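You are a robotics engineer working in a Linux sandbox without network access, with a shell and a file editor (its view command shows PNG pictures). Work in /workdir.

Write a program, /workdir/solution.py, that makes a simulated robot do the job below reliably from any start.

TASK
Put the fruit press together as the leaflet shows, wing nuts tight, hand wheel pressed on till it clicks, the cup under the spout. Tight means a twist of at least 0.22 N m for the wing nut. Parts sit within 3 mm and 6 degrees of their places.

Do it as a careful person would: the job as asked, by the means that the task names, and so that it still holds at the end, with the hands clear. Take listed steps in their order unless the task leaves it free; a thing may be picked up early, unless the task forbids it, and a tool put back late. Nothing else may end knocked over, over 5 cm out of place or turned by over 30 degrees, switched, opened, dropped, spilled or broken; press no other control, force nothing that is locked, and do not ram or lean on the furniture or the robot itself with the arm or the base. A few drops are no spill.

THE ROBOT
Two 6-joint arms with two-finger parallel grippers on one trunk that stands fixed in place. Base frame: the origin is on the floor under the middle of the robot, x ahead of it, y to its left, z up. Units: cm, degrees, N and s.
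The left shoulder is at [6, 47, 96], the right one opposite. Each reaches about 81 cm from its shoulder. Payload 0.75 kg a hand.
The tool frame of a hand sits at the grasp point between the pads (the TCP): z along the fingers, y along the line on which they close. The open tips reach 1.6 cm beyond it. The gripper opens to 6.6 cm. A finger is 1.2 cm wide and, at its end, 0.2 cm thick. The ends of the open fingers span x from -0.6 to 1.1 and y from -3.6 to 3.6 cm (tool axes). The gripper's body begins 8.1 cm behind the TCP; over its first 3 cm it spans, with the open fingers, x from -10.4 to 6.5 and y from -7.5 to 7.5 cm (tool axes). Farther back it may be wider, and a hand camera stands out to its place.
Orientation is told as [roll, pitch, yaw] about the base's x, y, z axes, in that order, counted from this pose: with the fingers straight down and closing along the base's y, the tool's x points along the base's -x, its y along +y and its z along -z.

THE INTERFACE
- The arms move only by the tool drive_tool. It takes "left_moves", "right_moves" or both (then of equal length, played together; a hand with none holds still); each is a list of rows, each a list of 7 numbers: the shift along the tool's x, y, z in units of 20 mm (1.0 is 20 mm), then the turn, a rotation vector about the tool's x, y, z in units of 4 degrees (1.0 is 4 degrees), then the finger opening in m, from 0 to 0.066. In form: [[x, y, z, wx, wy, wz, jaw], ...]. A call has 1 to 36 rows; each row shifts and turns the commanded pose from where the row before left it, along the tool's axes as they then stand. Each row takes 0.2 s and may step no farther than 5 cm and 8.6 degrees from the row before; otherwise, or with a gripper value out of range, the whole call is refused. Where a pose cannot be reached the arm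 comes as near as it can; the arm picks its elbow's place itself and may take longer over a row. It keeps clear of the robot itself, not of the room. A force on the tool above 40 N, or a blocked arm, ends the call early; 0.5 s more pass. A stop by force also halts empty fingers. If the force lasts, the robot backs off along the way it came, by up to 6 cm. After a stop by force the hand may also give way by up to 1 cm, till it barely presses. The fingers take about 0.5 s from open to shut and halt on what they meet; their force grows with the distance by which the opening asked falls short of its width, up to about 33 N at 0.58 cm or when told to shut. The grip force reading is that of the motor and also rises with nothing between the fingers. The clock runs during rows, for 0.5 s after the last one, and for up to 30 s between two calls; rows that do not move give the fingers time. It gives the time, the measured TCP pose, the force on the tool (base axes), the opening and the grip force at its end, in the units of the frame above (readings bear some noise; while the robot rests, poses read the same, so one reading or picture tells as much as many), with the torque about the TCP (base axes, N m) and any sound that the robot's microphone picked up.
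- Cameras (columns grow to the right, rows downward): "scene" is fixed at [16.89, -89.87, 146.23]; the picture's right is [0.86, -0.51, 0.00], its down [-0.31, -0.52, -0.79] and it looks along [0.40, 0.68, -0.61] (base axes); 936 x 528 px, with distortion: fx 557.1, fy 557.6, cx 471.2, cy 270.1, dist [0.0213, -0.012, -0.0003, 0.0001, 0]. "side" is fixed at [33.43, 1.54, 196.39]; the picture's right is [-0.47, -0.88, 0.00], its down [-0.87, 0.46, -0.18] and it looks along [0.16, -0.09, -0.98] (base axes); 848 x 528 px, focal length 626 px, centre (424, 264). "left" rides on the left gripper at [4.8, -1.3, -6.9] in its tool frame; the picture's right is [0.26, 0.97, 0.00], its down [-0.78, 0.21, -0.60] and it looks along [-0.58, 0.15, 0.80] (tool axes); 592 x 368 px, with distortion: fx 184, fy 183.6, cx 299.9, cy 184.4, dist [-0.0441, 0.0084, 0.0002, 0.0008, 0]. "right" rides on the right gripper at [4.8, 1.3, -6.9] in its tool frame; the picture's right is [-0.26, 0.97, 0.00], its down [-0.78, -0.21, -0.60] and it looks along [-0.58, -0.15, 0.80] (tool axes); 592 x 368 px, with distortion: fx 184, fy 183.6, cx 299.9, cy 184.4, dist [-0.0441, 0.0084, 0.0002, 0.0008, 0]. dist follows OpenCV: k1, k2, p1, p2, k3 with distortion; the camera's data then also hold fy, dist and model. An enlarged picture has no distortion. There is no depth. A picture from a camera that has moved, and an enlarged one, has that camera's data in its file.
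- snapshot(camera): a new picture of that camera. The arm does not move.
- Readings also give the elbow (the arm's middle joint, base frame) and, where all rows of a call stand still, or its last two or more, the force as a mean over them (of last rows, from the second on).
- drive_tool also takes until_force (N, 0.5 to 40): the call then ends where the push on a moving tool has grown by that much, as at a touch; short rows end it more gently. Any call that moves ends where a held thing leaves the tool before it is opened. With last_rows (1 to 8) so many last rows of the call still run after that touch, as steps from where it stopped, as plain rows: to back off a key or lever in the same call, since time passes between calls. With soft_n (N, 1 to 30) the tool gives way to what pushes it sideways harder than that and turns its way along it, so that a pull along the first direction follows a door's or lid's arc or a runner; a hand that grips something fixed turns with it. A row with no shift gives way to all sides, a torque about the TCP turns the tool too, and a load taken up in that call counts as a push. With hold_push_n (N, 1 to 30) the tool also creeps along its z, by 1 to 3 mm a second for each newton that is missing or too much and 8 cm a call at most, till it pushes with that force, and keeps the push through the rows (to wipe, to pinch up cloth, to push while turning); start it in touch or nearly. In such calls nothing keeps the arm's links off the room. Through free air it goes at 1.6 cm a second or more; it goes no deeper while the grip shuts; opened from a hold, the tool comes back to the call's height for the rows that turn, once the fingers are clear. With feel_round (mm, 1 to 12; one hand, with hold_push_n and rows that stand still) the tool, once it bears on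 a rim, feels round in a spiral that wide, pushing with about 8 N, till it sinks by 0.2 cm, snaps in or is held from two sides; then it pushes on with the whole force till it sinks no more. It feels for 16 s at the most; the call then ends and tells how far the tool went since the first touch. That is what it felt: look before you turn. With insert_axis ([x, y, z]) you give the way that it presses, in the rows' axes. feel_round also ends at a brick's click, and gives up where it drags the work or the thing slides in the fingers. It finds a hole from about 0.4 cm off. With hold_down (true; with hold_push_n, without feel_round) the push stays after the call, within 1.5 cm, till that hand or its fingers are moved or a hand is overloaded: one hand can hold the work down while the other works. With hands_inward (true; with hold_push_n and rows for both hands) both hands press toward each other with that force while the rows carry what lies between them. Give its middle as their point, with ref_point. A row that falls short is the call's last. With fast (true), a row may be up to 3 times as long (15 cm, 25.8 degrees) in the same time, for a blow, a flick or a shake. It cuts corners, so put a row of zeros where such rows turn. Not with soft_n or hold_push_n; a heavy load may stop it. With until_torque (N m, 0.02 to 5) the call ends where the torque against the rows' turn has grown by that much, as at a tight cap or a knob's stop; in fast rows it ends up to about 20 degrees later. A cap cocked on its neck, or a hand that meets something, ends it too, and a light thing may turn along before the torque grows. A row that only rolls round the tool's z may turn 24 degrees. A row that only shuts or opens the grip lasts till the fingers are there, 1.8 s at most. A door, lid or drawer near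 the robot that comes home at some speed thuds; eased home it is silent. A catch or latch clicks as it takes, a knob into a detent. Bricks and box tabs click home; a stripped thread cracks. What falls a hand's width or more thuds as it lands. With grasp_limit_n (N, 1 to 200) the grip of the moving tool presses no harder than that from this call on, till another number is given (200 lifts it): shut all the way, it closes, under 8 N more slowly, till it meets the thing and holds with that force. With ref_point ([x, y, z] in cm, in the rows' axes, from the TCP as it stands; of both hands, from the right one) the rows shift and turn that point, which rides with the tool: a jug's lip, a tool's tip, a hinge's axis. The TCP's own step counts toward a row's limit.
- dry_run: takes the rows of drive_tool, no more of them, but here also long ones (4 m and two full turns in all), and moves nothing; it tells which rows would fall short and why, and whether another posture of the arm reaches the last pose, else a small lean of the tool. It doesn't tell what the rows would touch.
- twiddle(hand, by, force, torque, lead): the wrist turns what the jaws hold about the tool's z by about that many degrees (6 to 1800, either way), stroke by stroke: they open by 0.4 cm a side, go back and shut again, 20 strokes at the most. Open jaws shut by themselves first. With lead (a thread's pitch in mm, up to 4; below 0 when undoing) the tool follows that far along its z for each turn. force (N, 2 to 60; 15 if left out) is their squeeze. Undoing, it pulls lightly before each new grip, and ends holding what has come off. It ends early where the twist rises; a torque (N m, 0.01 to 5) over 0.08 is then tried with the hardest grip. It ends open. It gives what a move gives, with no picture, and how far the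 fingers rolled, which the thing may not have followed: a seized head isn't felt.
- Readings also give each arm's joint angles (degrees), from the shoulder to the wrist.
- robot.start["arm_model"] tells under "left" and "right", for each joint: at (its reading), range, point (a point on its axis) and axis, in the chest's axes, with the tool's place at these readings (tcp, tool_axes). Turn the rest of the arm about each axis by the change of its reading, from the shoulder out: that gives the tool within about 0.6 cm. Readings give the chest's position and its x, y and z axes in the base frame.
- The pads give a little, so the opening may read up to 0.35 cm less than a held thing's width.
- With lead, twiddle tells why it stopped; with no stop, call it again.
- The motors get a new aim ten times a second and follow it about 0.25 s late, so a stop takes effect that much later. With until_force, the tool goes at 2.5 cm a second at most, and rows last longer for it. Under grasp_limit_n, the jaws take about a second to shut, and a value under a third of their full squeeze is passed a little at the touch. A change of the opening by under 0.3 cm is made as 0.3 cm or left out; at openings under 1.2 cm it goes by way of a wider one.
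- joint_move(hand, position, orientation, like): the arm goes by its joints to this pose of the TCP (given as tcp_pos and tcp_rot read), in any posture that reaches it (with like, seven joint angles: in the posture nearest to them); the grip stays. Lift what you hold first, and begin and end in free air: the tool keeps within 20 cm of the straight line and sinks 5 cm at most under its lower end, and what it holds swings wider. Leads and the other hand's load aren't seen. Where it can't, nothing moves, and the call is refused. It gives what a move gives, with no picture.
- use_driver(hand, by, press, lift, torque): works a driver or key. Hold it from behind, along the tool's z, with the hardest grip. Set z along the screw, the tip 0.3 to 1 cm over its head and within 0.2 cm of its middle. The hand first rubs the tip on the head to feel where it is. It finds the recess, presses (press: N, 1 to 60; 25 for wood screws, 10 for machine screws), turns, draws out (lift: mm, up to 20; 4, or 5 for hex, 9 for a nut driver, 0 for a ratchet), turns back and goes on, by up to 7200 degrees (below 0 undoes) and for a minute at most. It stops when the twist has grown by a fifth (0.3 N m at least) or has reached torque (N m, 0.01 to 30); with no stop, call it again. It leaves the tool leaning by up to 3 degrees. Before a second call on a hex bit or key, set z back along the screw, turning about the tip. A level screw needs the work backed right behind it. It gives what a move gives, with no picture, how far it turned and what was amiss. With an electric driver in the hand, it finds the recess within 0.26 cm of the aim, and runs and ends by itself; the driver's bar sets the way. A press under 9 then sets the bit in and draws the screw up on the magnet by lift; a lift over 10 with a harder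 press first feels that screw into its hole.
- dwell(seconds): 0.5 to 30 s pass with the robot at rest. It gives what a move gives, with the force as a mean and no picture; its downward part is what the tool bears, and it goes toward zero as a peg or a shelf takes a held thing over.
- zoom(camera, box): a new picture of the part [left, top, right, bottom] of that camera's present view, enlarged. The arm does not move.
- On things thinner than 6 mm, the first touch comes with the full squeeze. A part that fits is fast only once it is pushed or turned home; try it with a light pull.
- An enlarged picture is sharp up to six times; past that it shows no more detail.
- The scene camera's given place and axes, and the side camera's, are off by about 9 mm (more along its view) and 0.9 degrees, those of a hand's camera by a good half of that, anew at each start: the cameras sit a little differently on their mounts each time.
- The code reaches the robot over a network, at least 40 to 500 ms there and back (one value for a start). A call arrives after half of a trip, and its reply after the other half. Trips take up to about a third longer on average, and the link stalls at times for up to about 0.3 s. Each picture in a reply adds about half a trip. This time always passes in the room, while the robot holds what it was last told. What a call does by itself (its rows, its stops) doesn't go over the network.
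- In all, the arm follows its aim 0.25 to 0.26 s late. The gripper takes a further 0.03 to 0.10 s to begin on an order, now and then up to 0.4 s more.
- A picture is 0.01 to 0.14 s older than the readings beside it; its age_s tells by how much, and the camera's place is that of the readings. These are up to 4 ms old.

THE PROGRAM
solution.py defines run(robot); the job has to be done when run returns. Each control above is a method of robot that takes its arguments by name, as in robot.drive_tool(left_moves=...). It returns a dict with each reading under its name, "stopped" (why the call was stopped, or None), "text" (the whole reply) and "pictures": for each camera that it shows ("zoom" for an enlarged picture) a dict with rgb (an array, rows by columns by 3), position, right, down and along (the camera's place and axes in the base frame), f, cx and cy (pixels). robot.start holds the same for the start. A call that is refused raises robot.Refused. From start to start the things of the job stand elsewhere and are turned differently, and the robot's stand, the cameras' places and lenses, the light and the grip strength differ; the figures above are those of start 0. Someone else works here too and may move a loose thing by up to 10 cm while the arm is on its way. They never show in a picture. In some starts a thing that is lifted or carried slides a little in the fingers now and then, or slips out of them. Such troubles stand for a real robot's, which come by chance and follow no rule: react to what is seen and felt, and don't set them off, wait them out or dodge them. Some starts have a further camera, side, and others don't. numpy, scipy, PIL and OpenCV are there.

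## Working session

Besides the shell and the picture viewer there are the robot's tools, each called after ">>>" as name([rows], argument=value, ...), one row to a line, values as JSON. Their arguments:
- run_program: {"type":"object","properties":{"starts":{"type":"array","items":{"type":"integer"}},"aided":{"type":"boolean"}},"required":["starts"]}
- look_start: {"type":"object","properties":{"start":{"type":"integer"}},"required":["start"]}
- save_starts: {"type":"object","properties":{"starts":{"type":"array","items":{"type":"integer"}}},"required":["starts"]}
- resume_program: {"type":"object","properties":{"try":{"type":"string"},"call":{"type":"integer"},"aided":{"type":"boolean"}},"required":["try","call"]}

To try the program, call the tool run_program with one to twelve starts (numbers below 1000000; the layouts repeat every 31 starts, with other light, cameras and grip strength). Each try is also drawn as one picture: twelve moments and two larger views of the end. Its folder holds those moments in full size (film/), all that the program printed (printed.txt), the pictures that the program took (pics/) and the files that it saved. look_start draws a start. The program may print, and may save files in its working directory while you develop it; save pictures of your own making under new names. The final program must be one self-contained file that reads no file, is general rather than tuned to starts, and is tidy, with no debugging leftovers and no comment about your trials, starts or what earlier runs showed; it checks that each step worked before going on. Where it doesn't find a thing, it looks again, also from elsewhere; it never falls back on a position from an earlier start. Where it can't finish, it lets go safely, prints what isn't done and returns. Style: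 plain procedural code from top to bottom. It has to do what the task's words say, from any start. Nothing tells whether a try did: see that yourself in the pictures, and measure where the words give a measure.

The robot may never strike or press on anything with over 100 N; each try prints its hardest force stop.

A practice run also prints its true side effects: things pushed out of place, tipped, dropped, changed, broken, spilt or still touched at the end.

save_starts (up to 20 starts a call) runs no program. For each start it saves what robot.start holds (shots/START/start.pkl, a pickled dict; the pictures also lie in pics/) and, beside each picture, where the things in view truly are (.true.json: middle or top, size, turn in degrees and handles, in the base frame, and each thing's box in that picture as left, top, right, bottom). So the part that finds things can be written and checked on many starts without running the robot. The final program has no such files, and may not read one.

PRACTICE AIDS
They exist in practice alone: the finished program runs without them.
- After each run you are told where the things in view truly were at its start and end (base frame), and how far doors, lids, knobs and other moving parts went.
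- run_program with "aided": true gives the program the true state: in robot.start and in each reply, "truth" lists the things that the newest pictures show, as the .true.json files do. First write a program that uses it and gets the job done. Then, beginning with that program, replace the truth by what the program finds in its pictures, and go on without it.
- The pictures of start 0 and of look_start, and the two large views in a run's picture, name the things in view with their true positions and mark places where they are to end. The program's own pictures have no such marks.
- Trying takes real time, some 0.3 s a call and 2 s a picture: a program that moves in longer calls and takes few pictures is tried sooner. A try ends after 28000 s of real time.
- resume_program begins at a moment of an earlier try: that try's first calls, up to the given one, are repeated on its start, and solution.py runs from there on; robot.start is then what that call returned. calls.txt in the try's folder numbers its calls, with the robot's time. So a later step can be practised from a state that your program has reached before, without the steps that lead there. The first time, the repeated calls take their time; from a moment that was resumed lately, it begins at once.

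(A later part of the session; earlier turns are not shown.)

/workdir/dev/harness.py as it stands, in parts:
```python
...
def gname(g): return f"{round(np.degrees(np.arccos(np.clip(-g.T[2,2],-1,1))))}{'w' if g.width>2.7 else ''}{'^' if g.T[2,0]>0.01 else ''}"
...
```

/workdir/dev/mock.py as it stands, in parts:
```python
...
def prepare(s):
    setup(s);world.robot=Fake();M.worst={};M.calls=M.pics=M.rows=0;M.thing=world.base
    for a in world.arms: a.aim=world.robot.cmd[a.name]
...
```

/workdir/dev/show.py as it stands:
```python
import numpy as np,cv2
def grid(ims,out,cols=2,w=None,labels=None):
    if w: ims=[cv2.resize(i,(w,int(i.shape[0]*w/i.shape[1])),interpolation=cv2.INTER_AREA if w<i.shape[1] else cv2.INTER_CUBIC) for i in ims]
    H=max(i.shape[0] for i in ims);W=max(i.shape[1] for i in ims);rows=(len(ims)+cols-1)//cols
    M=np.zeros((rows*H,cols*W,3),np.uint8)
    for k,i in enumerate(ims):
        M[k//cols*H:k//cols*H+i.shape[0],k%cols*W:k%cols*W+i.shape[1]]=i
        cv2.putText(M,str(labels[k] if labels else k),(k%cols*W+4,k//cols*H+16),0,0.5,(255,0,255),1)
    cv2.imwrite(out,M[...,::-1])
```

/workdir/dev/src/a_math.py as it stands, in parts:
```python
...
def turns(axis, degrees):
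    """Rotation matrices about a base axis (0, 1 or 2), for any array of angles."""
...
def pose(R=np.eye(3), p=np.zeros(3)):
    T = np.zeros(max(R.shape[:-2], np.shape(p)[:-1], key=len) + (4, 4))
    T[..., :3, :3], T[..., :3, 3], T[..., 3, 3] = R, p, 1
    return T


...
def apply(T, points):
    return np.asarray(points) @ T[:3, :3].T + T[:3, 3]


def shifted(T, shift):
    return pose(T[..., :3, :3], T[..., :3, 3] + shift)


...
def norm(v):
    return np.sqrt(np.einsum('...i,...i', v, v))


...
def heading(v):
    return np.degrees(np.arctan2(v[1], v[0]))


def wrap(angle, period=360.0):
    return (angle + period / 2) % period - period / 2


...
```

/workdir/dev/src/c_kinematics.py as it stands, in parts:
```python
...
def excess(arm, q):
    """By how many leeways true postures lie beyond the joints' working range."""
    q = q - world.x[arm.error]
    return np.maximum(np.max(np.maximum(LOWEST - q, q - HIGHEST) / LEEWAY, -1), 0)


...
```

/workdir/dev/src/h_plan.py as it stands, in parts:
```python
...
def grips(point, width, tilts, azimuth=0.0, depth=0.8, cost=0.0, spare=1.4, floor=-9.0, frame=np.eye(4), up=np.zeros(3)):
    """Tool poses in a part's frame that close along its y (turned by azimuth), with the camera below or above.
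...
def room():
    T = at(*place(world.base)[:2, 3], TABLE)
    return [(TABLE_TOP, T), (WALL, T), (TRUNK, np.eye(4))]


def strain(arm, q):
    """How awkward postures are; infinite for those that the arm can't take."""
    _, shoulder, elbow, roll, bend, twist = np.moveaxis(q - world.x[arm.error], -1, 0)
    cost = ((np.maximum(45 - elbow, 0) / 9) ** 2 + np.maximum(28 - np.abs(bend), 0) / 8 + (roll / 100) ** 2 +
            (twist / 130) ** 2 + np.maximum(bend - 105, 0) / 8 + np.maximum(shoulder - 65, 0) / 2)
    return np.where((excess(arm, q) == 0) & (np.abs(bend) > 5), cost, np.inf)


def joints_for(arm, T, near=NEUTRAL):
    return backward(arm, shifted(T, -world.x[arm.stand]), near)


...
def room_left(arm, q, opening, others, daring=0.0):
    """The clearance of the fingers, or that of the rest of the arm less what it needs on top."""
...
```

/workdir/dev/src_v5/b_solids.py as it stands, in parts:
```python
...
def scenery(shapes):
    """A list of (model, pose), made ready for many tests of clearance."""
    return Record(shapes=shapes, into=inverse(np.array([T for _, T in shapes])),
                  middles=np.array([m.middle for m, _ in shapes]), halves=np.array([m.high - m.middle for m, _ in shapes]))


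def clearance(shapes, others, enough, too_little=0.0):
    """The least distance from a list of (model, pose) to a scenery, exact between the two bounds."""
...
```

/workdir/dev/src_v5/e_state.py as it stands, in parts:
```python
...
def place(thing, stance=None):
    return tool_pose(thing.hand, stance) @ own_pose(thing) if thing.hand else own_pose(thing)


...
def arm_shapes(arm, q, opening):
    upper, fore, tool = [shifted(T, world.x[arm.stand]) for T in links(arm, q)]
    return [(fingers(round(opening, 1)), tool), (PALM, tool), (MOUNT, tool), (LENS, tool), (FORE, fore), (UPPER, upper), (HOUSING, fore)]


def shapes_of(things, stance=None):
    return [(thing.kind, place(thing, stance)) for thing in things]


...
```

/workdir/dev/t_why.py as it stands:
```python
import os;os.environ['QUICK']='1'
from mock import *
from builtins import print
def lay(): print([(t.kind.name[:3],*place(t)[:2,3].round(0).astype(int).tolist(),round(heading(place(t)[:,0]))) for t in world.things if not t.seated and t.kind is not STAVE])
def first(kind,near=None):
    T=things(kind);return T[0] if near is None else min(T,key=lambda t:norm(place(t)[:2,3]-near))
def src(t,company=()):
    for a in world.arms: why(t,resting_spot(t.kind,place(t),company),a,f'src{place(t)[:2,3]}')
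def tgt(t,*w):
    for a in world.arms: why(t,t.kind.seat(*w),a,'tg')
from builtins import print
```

```bash
cd /workdir/dev; cat > t_feas2.py <<'E'
from t_why import *
def feas(s,kind,near,z,openings,floor=0.2,depth=0,leans=(0,8,16,24,32,45)):
    prepare(s);B=place(world.base);t=first(kind,B[:2,3]+near);p=place(t)[:3,3].copy();yaw=heading(place(t)[:3,0]) if kind is NUT else 0
    if kind is NUT: p=apply(place(t),[0,0,1.0])
    others=scenery(shapes_of([x for x in world.things if x is not t])+room()[1:]);print('layout',s,kind.name)
    for arm in world.arms:
      for op in openings:
       for ln in leans:
        out={}
        for az in range(-180,180,8):
          for sg in (1,-1):
            for tilt in range(0,81,5):
              for side in (0,180):
                R=turns(2,az)@turns(0,ln*sg)@turns(1,180-tilt)@turns(2,side);T=pose(R,[p[0],p[1],TABLE+z]-R@[PAD_X_OFFSET,0,depth])
                short=TABLE+floor-apply(T,[(x,y,1.6) for x in (-0.11,0.85) for y in (-op/2,op/2)])[:,2].min()
                if short>0: T=shifted(T,R[:,2]*short/R[2,2])
                q=joints_for(arm,T)
                if strain(arm,q)<np.inf:
                    r=room_left(arm,q,op,others,0.6)-0.6
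                    if r>-0.1: out.setdefault(az,[]).append((r,f'{tilt}{"^"*(side>0)}{"+-"[sg<0]}'))
        if out: print(' ',arm.name,op,'lean',ln,' '.join(f'az{az}(rel{wrap(az+90-yaw,180):.0f}):{max(v)[1]}={max(v)[0]:.1f}' for az,v in sorted(out.items()))[:330])
if sys.argv[1]=='a': feas(0,NUT,[8.7,-7.6],0.84,(4.2,));feas(10,SLEEVE,[12,0],5.2,(2.8,),depth=1.0)
else: feas(13,CUP,[10,8],2.8,(6,),depth=1.1);feas(13,CUP,[10,8],3.3,(1.5,),depth=1.1,leans=(0,16,32))
E
(python t_feas2.py a > /tmp/a.txt &  python t_feas2.py b > /tmp/b.txt; wait); cat /tmp/a.txt /tmp/b.txt
```

```text
layout 0 nut
  right 4.2 lean 45 az12(rel-17):30+=0.1 az28(rel-1):45+=-0.1 az100(rel71):45-=0.0
layout 10 sleeve
layout 13 cup
  left 6 lean 24 az-28(rel62):40-=-0.1
  left 6 lean 32 az-100(rel-10):25^+=0.2
  left 6 lean 45 az-124(rel-34):20^+=0.1 az-108(rel-18):35^+=0.2
layout 13 cup
  left 1.5 lean 16 az-36(rel54):40-=-0.0
  left 1.5 lean 32 az-100(rel-10):25^+=0.4 az-36(rel54):45-=0.1 az-28(rel62):40-=-0.0 az-20(rel70):35-=-0.1
```

```bash
cd /workdir/dev; cat > t_feas3.py <<'E'
from t_why import *
def feas(s,kind,near,z,op,shifts,floor=0.2,depth=0):
    prepare(s);B=place(world.base);t=first(kind,B[:2,3]+near);p=place(t)[:3,3].copy();yaw=heading(place(t)[:3,0]) if kind is NUT else 0
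    if kind is NUT: p=apply(place(t),[0,0,0.8])
    others=scenery(shapes_of([x for x in world.things if x is not t])+room()[1:]);print('layout',s,kind.name,p)
    for arm in world.arms:
      for sh in shifts:
        out={}
        for az in range(-180,180,6):
            for g in grips([0,sh,z],op,range(0,81,3),az,depth,floor=floor):
                T=at(p[0],p[1],TABLE)@at(yaw=az)@at(y=sh)@at(yaw=-az)@at(y=-sh)@g.T;q=joints_for(arm,T)
                if strain(arm,q)<np.inf:
                    r=room_left(arm,q,op,others,0.9)-0.9
                    if r>-0.6: out.setdefault(az,[]).append((r,gname(g)))
        if out: print(' ',arm.name,'shift',sh,' '.join(f'az{az}(rel{wrap(az+90-yaw,180):.0f}):{max(v)[1]}={max(v)[0]:.1f}' for az,v in sorted(out.items()))[:300])
if sys.argv[1]=='a': feas(0,NUT,[8.7,-7.6],0.84,4.4,(0,));feas(0,NUT,[8.7,-7.6],0.84,6.6,(-1.2,-2.3,-3.3,-4.5,2.3,3.3))
else: feas(13,CUP,[10,8],3.3,1.8,(2.55,-2.55),depth=1.0);feas(13,CUP,[10,8],2.8,6.2,(0,),depth=1.1);feas(10,SLEEVE,[12,0],5.5,2.8,(0,),depth=1.2)
E
(python t_feas3.py a > /tmp/a.txt &  python t_feas3.py b > /tmp/b.txt; wait); cat /tmp/a.txt /tmp/b.txt
```

```text
layout 0 nut [ 69.39 -17.25  74.79]
layout 0 nut [ 69.39 -17.25  74.79]
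  right shift -3.3 az30(rel1):36w=-0.5
  right shift -4.5 az18(rel-11):33w=-0.4 az24(rel-5):36w=-0.3 az30(rel1):36w=-0.4
layout 13 cup [65.8  8.  74. ]
  left shift 2.55 az-54(rel36):48^=-0.2 az-48(rel42):48=-0.1 az-36(rel54):39=-0.4 az-30(rel60):36=0.1 az-24(rel66):39=0.1 az-18(rel72):36=-0.5
  left shift -2.55 az-72(rel18):66=-0.6 az-66(rel24):69=-0.5
layout 13 cup [65.8  8.  74. ]
layout 10 sleeve [67.4  5.6 74. ]
  left shift 0 az-54(rel36):54w=-0.5
```

```bash
cd /workdir/dev; cat > t_opt.py <<'E'
from t_why import *
from scipy.optimize import minimize
def opt(s,kind,near,z,op,maxlean,finger=0,depth=0.0,floor=0.2,drop=()):
    prepare(s);B=place(world.base);t=first(kind,B[:2,3]+near);p=place(t)[:3,3].copy();yaw=heading(place(t)[:3,0]) if kind is NUT else 0
    if kind is NUT: p=apply(place(t),[0,0,1.0])
    oth=[x for x in world.things if x is not t and x.kind not in drop];others=scenery(shapes_of(oth));rng=np.random.default_rng(0);res=[]
    def tool(v):
        R=turns(2,v[0])@turns(0,np.clip(v[2],-maxlean,maxlean))@turns(1,180-v[1])@turns(2,v[3]);T=pose(R,[p[0],p[1],TABLE+z]-R@[PAD_X_OFFSET,finger*op/2,depth])
        short=TABLE+floor-apply(T,[(x,y,1.6) for x in (-0.11,0.85) for y in (-op/2,op/2)])[:,2].min()
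        return shifted(T,Z*short) if short>0 else T
    def f(v,arm):
        q=joints_for(arm,tool(v));e=excess(arm,q)
        return e*2+1 if e>1 else e*2-clearance(arm_shapes(arm,q,op)[:5],others,2,-9)
    for arm in world.arms:
      for side in (0,180):
        V=np.c_[rng.uniform(-180,180,1500),rng.uniform(0,85,1500),rng.uniform(-maxlean,maxlean,1500),np.full(1500,side)];c=np.array([f(v,arm) for v in V])
        for v in V[np.argsort(c)[:3]]:
            best=f(v,arm)
            for k in range(150):
                w=v+rng.normal(size=4)*[1,1,1,0]*(4 if k<80 else 1.2);w[2]=np.clip(w[2],-maxlean,maxlean);x=f(w,arm)
                if x<best: v,best=w,x
            res.append((best,arm,v))
    res.sort(key=lambda r:r[0]);print('layout',s,kind.name,'lean',maxlean,'finger',finger,'op',op);seen=[]
    for best,arm,v in res:
        if best>0.3 or any(arm is a and norm(v-w)<15 for a,w in seen): continue
        seen.append((arm,v));q=joints_for(arm,tool(v));sh=arm_shapes(arm,q,op)[:5]
        print('  ',arm.name,v.round(),f'rel {wrap(v[0]+90-yaw,180):.0f} clear {-best:.2f}',q.round()[:3],[(NAMES[i],round(float(clearance([a],others,2,-9)),1)) for i,a in enumerate(sh) if clearance([a],others,2,-9)<1.2])
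if sys.argv[1]=='a':
    for ml in (0,12,25): opt(0,NUT,[8.7,-7.6],0.84,4.2,ml)
    opt(0,NUT,[8.7,-7.6],0.84,0.4,60)
else:
    for ml in (0,12): opt(10,SLEEVE,[12,0],5.2,2.8,ml,depth=1.1)
    for ml in (0,15): opt(13,CUP,[10,8],2.9,6.2,ml,depth=1.1,drop=(YOKE,))
E
(python t_opt.py a > /tmp/a.txt &  python t_opt.py b > /tmp/b.txt; wait); cat /tmp/a.txt /tmp/b.txt
```

```text
layout 0 nut lean 0 finger 0 op 4.2
layout 0 nut lean 12 finger 0 op 4.2
layout 0 nut lean 25 finger 0 op 4.2
layout 0 nut lean 60 finger 0 op 0.4
   right [ 97.  32. -40. 180.] rel 68 clear -0.11 [18. 69. 47.] [('fing', 0.6), ('palm', -0.1), ('lens', -0.1)]
layout 10 sleeve lean 0 finger 0 op 2.8
layout 10 sleeve lean 12 finger 0 op 2.8
layout 13 cup lean 0 finger 0 op 6.2
   left [-64.  63.   0. 180.] rel 26 clear 0.19 [-23.  69.  51.] [('fing', 1.0), ('palm', 0.2), ('mount', 0.9)]
   left [-64.  66.   0.   0.] rel 26 clear 0.11 [-23.  69.  52.] [('fing', 0.9), ('palm', 0.1)]
layout 13 cup lean 15 finger 0 op 6.2
   left [-69.  64.  14. 180.] rel 21 clear 0.61 [-23.  69.  53.] [('fing', 0.6), ('palm', 0.6)]
   left [-74.  59.  15.   0.] rel 16 clear 0.60 [-23.  69.  48.] [('fing', 0.9), ('palm', 0.6)]
   left [-60.  58.  -8.   0.] rel 30 clear 0.26 [-24.  69.  47.] [('fing', 0.8), ('palm', 0.3)]
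   left [-60.  55.  -7. 180.] rel 30 clear 0.20 [-24.  69.  46.] [('fing', 0.8), ('palm', 0.2), ('mount', 0.2)]
```

```bash
cd /workdir/dev; python - <<'E'
import cv2,glob,numpy as np
from show import grid
ims=[]
for s in (13,44,0,19):
    for f in sorted(glob.glob(f'/workdir/shots/{s}/pics/*scene*.png')):
        ims.append(cv2.imread(f)[...,::-1][40:400,200:800].copy())
grid(ims,'/workdir/pics/tmp.jpg',cols=2,w=800)
E
grep -A40 "CHECKPOINT 1 survey" -B30 /workdir/runs/050_start44/log.txt | grep -E "^\[[0-9]+\]   (nut|cup|sleeve)"
```

```text
[49]   cup [65.43  8.17 74.01] -38 
[49]   nut [55.78 47.07 74.81] 124 
[49]   nut [ 50.8  -13.17  74.85] 23 
[49]   sleeve [43.19 19.93 74.01] 107 
[49]   sleeve [66.7  -6.34 73.98] -45 
[169]   nut pose [55.75 47.14 74.81] lean 90 roll 0 yaw 124
[172]   nut pose [55.75 47.14 74.82] lean 90 roll 0 yaw 124
[204]   nut pose [54.64 10.05 93.98] lean 0 roll -0 yaw -18
[344]   nut pose [54.65 10.07 93.19] lean 0 roll 0 yaw -141
```

View /workdir/pics/tmp.jpg

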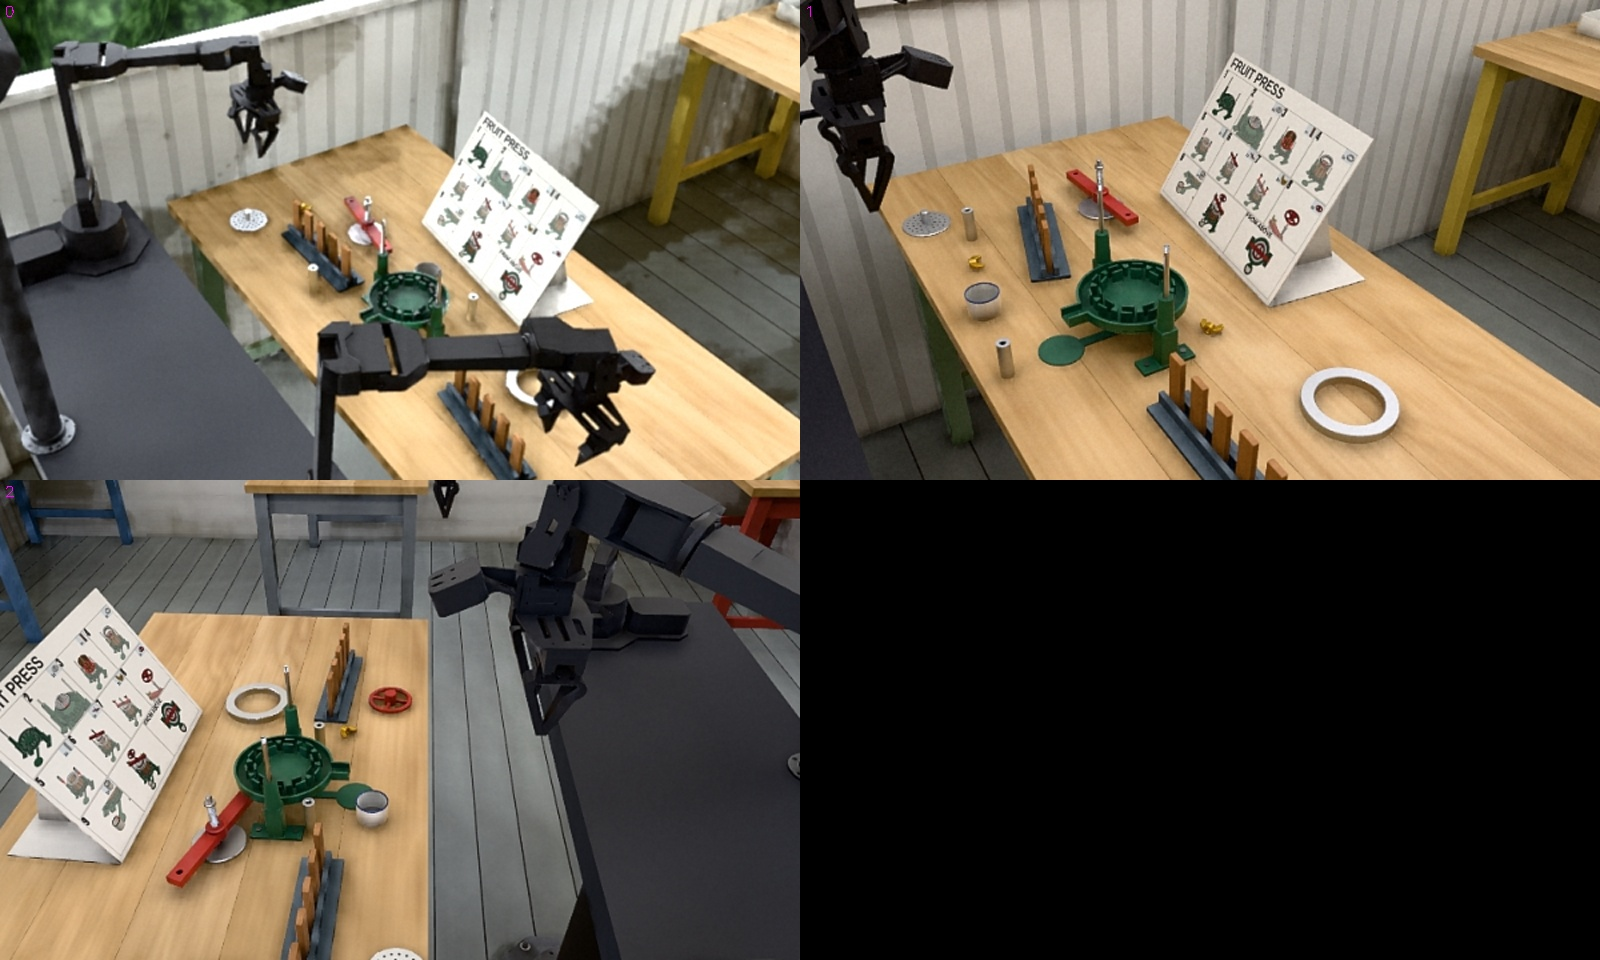

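```bash
cd /workdir/dev; wc src/*.py; cat cfg.py; cat src/a_math.py src/b_solids.py src/c_kinematics.py
```

```text
    96    292   2243 src/a_math.py
   160   1118   8178 src/b_solids.py
    67    492   3322 src/c_kinematics.py
   110    955   6952 src/d_parts.py
   129    574   5333 src/e_state.py
   151   1039   7127 src/f_vision.py
    96    696   5531 src/g_search.py
   430   3229  22954 src/h_plan.py
   182    951   7422 src/i_motion.py
   204   1247   9611 src/j_look.py
   273   1428  11998 src/k_handle.py
   135    852   6434 src/l_fasten.py
   136    575   5017 src/m_job.py
  2169  13448 102122 total
SKIP=('strainer','staves','hoop')
from contextlib import suppress
from functools import lru_cache
from itertools import chain, islice, permutations

import cv2
import numpy as np
from scipy.spatial.transform import Rotation

cv2.setNumThreads(1)


class Record:
    def __init__(self, **fields):
        vars(self).update(fields)


class Setback(Exception):
    """A step that did not work and may be tried again."""


class Bump(Setback):
    """A move that the robot stopped."""


# ---------------------------------------------------------------- poses (cm, degrees)

X, Y, Z = np.eye(3)


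def rot(vector):
    return cv2.Rodrigues(np.radians(np.asarray(vector, float)))[0]


def rotvec(R):
    return np.degrees(Rotation.from_matrix(R).as_rotvec())


def turns(axis, degrees):
    """Rotation matrices about a base axis (0, 1 or 2), for any array of angles."""
    c, s = np.cos(np.radians(degrees)), np.sin(np.radians(degrees))
    R = np.zeros(np.shape(degrees) + (3, 3))
    i, j = (axis + 1) % 3, (axis + 2) % 3
    R[..., axis, axis], R[..., i, i], R[..., j, j], R[..., i, j], R[..., j, i] = 1, c, c, -s, s
    return R


def pose(R=np.eye(3), p=np.zeros(3)):
    T = np.zeros(max(R.shape[:-2], np.shape(p)[:-1], key=len) + (4, 4))
    T[..., :3, :3], T[..., :3, 3], T[..., 3, 3] = R, p, 1
    return T


def at(x=0.0, y=0.0, z=0.0, yaw=0.0):
    return pose(turns(2, yaw), (x, y, z))


def inverse(T):
    return np.linalg.inv(T)


def apply(T, points):
    return np.asarray(points) @ T[:3, :3].T + T[:3, 3]


def shifted(T, shift):
    return pose(T[..., :3, :3], T[..., :3, 3] + shift)


def nudged(T, step):
    """T shifted by step[:3] and turned about its own origin by step[3:], both in world axes."""
    return pose(rot(step[3:]) @ T[:3, :3], T[:3, 3] + step[:3])


def gap(A, B):
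    """The step that nudges pose A onto pose B."""
    return np.r_[B[:3, 3] - A[:3, 3], rotvec(B[:3, :3] @ A[:3, :3].T)]


def norm(v):
    return np.sqrt(np.einsum('...i,...i', v, v))


def unit(v):
    return v / np.maximum(norm(v), 1e-9)[..., None]


def heading(v):
    return np.degrees(np.arctan2(v[1], v[0]))


def wrap(angle, period=360.0):
    return (angle + period / 2) % period - period / 2


def lean(T):
    return np.degrees(np.arccos(np.clip(T[2, 2], -1, 1)))


# ---------------------------------------------------------------- solid models
# A model is a set of convex solids and upright drums. Its marks are what a camera can see of it: rows
# of point, direction and flank. A mark with a flank lies that far beside a drum's axis, on its outline.

def spaced(a, b, step):
    n = int(np.clip(round(norm(b - a) / step), 2, 25 / step))
    return a + np.outer((np.arange(n) + 0.5) / n, b - a)


def line(a, b, flanks=(0.0, 0.0)):
    a, b = np.array(a, float), np.array(b, float)
    points = spaced(a, b, 0.2)
    return Record(marks=np.c_[points, np.tile(unit(b - a), (len(points), 1)), np.linspace(*flanks, len(points))])


def circle(r, z, x=0.0, y=0.0, flank=0.0):
    a = np.linspace(0, 2 * np.pi, int(10 * np.pi * r), endpoint=False)
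    return Record(marks=np.c_[x + r * np.cos(a), y + r * np.sin(a), z + 0 * a, -np.sin(a), np.cos(a), 0 * a, flank + 0 * a])


def loft(low, high, marked=True):
    """The convex solid between two matching polygons of up to six corners."""
    low, high = np.array(low, float), np.array(high, float)
    corners = np.vstack([low, high])
    ahead_low, ahead_high = np.roll(low, -1, 0), np.roll(high, -1, 0)
    ends = [np.cross(face[1] - face[0], face[2] - face[1]) for face in (low, high)]
    normals = unit(np.vstack([ends, np.cross(ahead_high - low, high - ahead_low)]))
    normals *= np.sign(np.sum(normals * (np.vstack([low[0], high[0], low]) - corners.mean(0)), 1))[:, None]
    edges = list(zip(np.vstack([low, high, low]), np.vstack([ahead_low, ahead_high, high])))
    return Record(planes=np.resize(np.c_[normals, (normals @ corners.T).max(1)], (8, 4)), corners=corners,
                  skin=np.vstack([corners] + [spaced(a, b, 0.7) for a, b in edges]),
                  marks=np.vstack([line(a, b).marks for a, b in edges]) if marked else np.zeros((0, 7)))


def prism(outline, z0, z1, place=np.eye(4), marked=True):
    return loft(*[apply(place, [(x, y, z) for x, y in outline]) for z in (z0, z1)], marked)


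def box(x0, x1, y0, y1, z0, z1, place=np.eye(4), marked=True):
    return prism([(x0, y0), (x1, y0), (x1, y1), (x0, y1)], z0, z1, place, marked)


def drum(r, z0, z1, x=0.0, y=0.0, bore=0.0, r_top=None, marked=True):
    """An upright cylinder, cone or tube."""
    r_top = r_top or r
    edges = [circle(r, z0, x, y), circle(r_top, z1, x, y)] + [circle(bore, z, x, y) for z in (z0, z1)]
    if z1 - z0 > 0.45:
        edges += [line((x, y, z0), (x, y, z1), (side * r, side * r_top)) for side in (1, -1)]
    rings = [circle(max(r, r_top), z, x, y) for z in np.linspace(z0, z1, 2 + int((z1 - z0) / max(r, 0.7)))]
    return Record(drum=[x, y, z0, z1, r, r_top, bore], skin=np.vstack([c.marks[::2, :3] for c in rings]),
                  marks=np.vstack([e.marks for e in edges]) if marked else np.zeros((0, 7)))


def model(*solids, **traits):
    convex = [s for s in solids if hasattr(s, 'planes')]
    m = Record(planes=np.array([s.planes for s in convex]).reshape(-1, 8, 4),
               middles=np.array([s.corners.mean(0) for s in convex]).reshape(-1, 3),
               radii=np.array([norm(s.corners - s.corners.mean(0)).max() for s in convex]),
               drums=np.array([s.drum for s in solids if hasattr(s, 'drum')]).reshape(-1, 7),
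               skin=np.vstack([s.skin for s in solids if hasattr(s, 'skin')]), **traits)
    marks = np.vstack([s.marks for s in solids])
    marks = marks[(distance(m, marks[:, :3]) > -0.03) | (marks[:, 6] != 0)]
    m.marks = marks[np.random.default_rng(0).permutation(len(marks))]
    m.low, m.high = m.skin.min(0), m.skin.max(0)
    m.middle = (m.low + m.high) / 2
    m.radius = norm(m.skin - m.middle).max()
    return m


def distance(m, points):
    """Signed distance from points (in the model's frame) to the model."""
    d = np.full(len(points), np.inf)
    if len(m.planes):
        d = (m.planes[:, :, :3] @ points.T - m.planes[:, :, 3:]).max(1).min(0)
    if len(m.drums):
        x, y, z0, z1, r0, r1, bore = m.drums.T[:, :, None]
        r = np.hypot(points[:, 0] - x, points[:, 1] - y)
        side = np.maximum(r - np.maximum(r0, r1), np.where(bore > 0, bore - r, -np.inf))
        end = np.maximum(z0 - points[:, 2], points[:, 2] - z1)
        both = np.hypot(np.maximum(side, 0), np.maximum(end, 0)) + np.minimum(np.maximum(side, end), 0)
        d = np.minimum(d, both.min(0))
    return d


def scenery(shapes):
    """A list of (model, pose), made ready for many tests of clearance."""
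    return Record(shapes=shapes, into=inverse(np.array([T for _, T in shapes])),
                  middles=np.array([m.middle for m, _ in shapes]), halves=np.array([m.high - m.middle for m, _ in shapes]))


def clearance(shapes, others, enough, too_little=0.0):
    """The least distance from a list of (model, pose) to a scenery, exact between the two bounds."""
    least = enough
    for a, A in shapes:
        T = others.into @ A
        R, half = T[:, :3, :3], a.high - a.middle
        offset = R @ a.middle + T[:, :3, 3] - others.middles
        apart = np.maximum(np.abs(offset) - np.abs(R) @ half - others.halves,
                           np.abs(offset[:, None] @ R)[:, 0] - (others.halves[:, None] @ np.abs(R))[:, 0] - half).max(1)
        for k in np.nonzero(apart < max(least, 0))[0]:
            b = others.shapes[k][0]
            for m, points in ((b, apply(T[k], a.skin)), (a, apply(inverse(T[k]), b.skin))):
                inside = np.abs(points - m.middle) < m.high - m.middle + max(least, 0)
                points = points[inside[:, 0] & inside[:, 1] & inside[:, 2]]
                if len(points):
                    least = min(least, distance(m, points).min())
            if least < too_little:
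                return least
    return least


def blocks(m, eye, points):
    """Which lines of sight from eye to points (in the model's frame) the model cuts."""
    length = norm(points - eye)
    rays = (points - eye) / length[:, None]
    hidden = np.zeros(len(points), bool)
    if len(m.planes):
        to = m.middles - eye
        i, j = np.nonzero(np.sum(to ** 2, 1) - (rays @ to.T) ** 2 < m.radii ** 2)
        slope = np.einsum('nkc,nc->nk', m.planes[j, :, :3], rays[i])
        t = (m.planes[:, :, 3] - m.planes[:, :, :3] @ eye)[j] / np.where(np.abs(slope) < 1e-9, 1e-9, slope)
        enter = np.maximum(np.where(slope <= -1e-9, t, -np.inf).max(1), 0)
        leave = np.minimum(np.where(slope > -1e-9, t, np.inf).min(1), length[i])
        hidden[i[leave - enter > 0.04]] = True
    if len(m.drums):
        x, y, z0, z1, r0, r1, bore = m.drums.T[:, :, None]
        flat = rays[:, 0] ** 2 + rays[:, 1] ** 2 + 1e-12
        nearest = ((x - eye[0]) * rays[:, 0] + (y - eye[1]) * rays[:, 1]) / flat
        miss = (x - eye[0]) ** 2 + (y - eye[1]) ** 2 - nearest ** 2 * flat
        rise = np.where(np.abs(rays[:, 2]) < 1e-9, 1e-9, rays[:, 2])
        t0, t1 = (z0 - eye[2]) / rise, (z1 - eye[2]) / rise
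        enter, leave = np.maximum(np.minimum(t0, t1), 0), np.minimum(np.maximum(t0, t1), length)
        inside = []
        for r in (np.minimum(r0, r1) - 0.01, bore):
            half = np.sqrt(np.maximum(r ** 2 - miss, 0) / flat)
            inside.append(np.maximum(np.minimum(leave, nearest + half) - np.maximum(enter, nearest - half), 0))
        hidden |= (inside[0] - inside[1] > 0.04).any(0)
    return hidden


def hidden_by(shapes, eye, points):
    hidden = np.zeros(len(points), bool)
    rays = unit(points - eye)
    for m, T in shapes:
        near = ~hidden & (norm(np.cross(apply(T, m.middle) - eye, rays)) < m.radius)
        if near.any():
            hidden[near] = blocks(m, apply(inverse(T), eye), apply(inverse(T), points[near]))
    return hidden


def seen_from(marks, eye):
    """Where the marks lie for an eye (or an array of eyes) in the model's frame."""
    points, along, flank = marks[:, :3], marks[:, 3:6], marks[:, 6:]
    back = eye[..., None, :] - points
    back = back - along * np.sum(back * along, -1, keepdims=True)
    near = np.minimum(np.abs(flank) / np.maximum(norm(back), 1e-6)[..., None], 1)
    back = unit(back)
    return points + np.abs(flank) * near * back + flank * np.sqrt(1 - near ** 2) * np.cross(along, back)


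# ---------------------------------------------------------------- arm kinematics

UPPER_ARM, FOREARM, HAND, BEND, STRETCHED = 30.585, 29.98, 19.96, 11.25, 60.2
LOWEST = np.array([-172.0, -100, 28.0, -170, -100, -170])
HIGHEST = np.array([172.0, 68.8, 170, 170, 121, 170])
LEEWAY = np.array([1.0, 1, 3, 3, 3, 3])
END_STOPS = np.array([-173.0, -101, 20, -173, -103, -173]), np.array([173.0, 69.8, 173, 173, 124, 173])
STIFFNESS = np.array([43, 265, 227, 10.4, 37, 10.4])
FINGERS_DOWN = np.diag([-1.0, 1, -1])


def links(arm, q):
    """Poses of the upper arm (at the shoulder), the forearm (at the elbow) and the tool."""
    swing = turns(2, q[..., 0])
    upper = swing @ turns(1, q[..., 1] + BEND)
    elbow = arm.shoulder + upper[..., 2] * UPPER_ARM
    fore = swing @ turns(1, q[..., 1] + q[..., 2]) @ turns(2, q[..., 3])
    tool = fore @ turns(1, q[..., 4]) @ turns(2, q[..., 5])
    tcp = elbow + fore[..., 2] * FOREARM + tool[..., 2] * HAND
    return pose(upper, arm.shoulder), pose(fore, elbow), pose(tool, tcp)


def forward(arm, q):
    return links(arm, q)[2]


def backward(arm, T, near):
    """The joint angles for tool poses T, with the wrist bent the way that lies nearest to the angles near."""
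    w = T[..., :3, 3] - T[..., :3, 2] * HAND - arm.shoulder
    d = np.clip(norm(w), 1.0, STRETCHED)
    swing = np.degrees(np.arctan2(w[..., 1], w[..., 0]))
    drop = np.degrees(np.arccos(unit(w)[..., 2]))
    a = np.degrees(np.arccos(np.clip((UPPER_ARM ** 2 + d * d - FOREARM ** 2) / (2 * UPPER_ARM * d), -1, 1)))
    b = np.degrees(np.arccos(np.clip((FOREARM ** 2 + d * d - UPPER_ARM ** 2) / (2 * FOREARM * d), -1, 1)))
    W = np.swapaxes(turns(2, swing) @ turns(1, drop + b), -1, -2) @ T[..., :3, :3]
    both = [np.stack([swing, drop - a - BEND, a + b + BEND,
                      np.degrees(np.arctan2(s * W[..., 1, 2], s * W[..., 0, 2])),
                      s * np.degrees(np.arccos(np.clip(W[..., 2, 2], -1, 1))),
                      np.degrees(np.arctan2(s * W[..., 2, 1], -s * W[..., 2, 0]))], -1) for s in (1, -1)]
    return np.where((norm(both[0] - near) <= norm(both[1] - near))[..., None], *both)


def excess(arm, q):
    """By how many leeways true postures lie beyond the joints' working range."""
    q = q - world.x[arm.error]
    return np.maximum(np.max(np.maximum(LOWEST - q, q - HIGHEST) / LEEWAY, -1), 0)


def jacobian(arm, q):
    """How the tool is nudged by one degree of each joint."""
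    upper, fore, tool = links(arm, q)
    wrist = tool[:3, 3] - tool[:3, 2] * HAND
    axes = np.array([Z, upper[:3, 1], upper[:3, 1], fore[:3, 2], fore[:3, 1], tool[:3, 2]])
    pivots = np.array([arm.shoulder, arm.shoulder, fore[:3, 3], wrist, wrist, wrist])
    return np.hstack([np.radians(np.cross(axes, tool[:3, 3] - pivots)), axes]).T


def read_joints(arm, reply):
    """The motors' angles; the tool's reading has more digits and sharpens them."""
    q = np.array(reply[arm.name + '_joint angles'])[[0, 1, 3, 4, 5, 6]] * arm.mirror
    roll, pitch, yaw = reply[arm.name + '_tcp_rot']
    T = pose(turns(2, yaw) @ turns(1, pitch) @ turns(0, roll) @ FINGERS_DOWN, reply[arm.name + '_tcp_pos'])
    weight = np.array([6, 6, 6, 1, 1, 1])
    J = jacobian(arm, q) * weight[:, None]
    return q + np.linalg.solve(J.T @ J + np.eye(6), J.T @ (weight * gap(forward(arm, q), T)))
```

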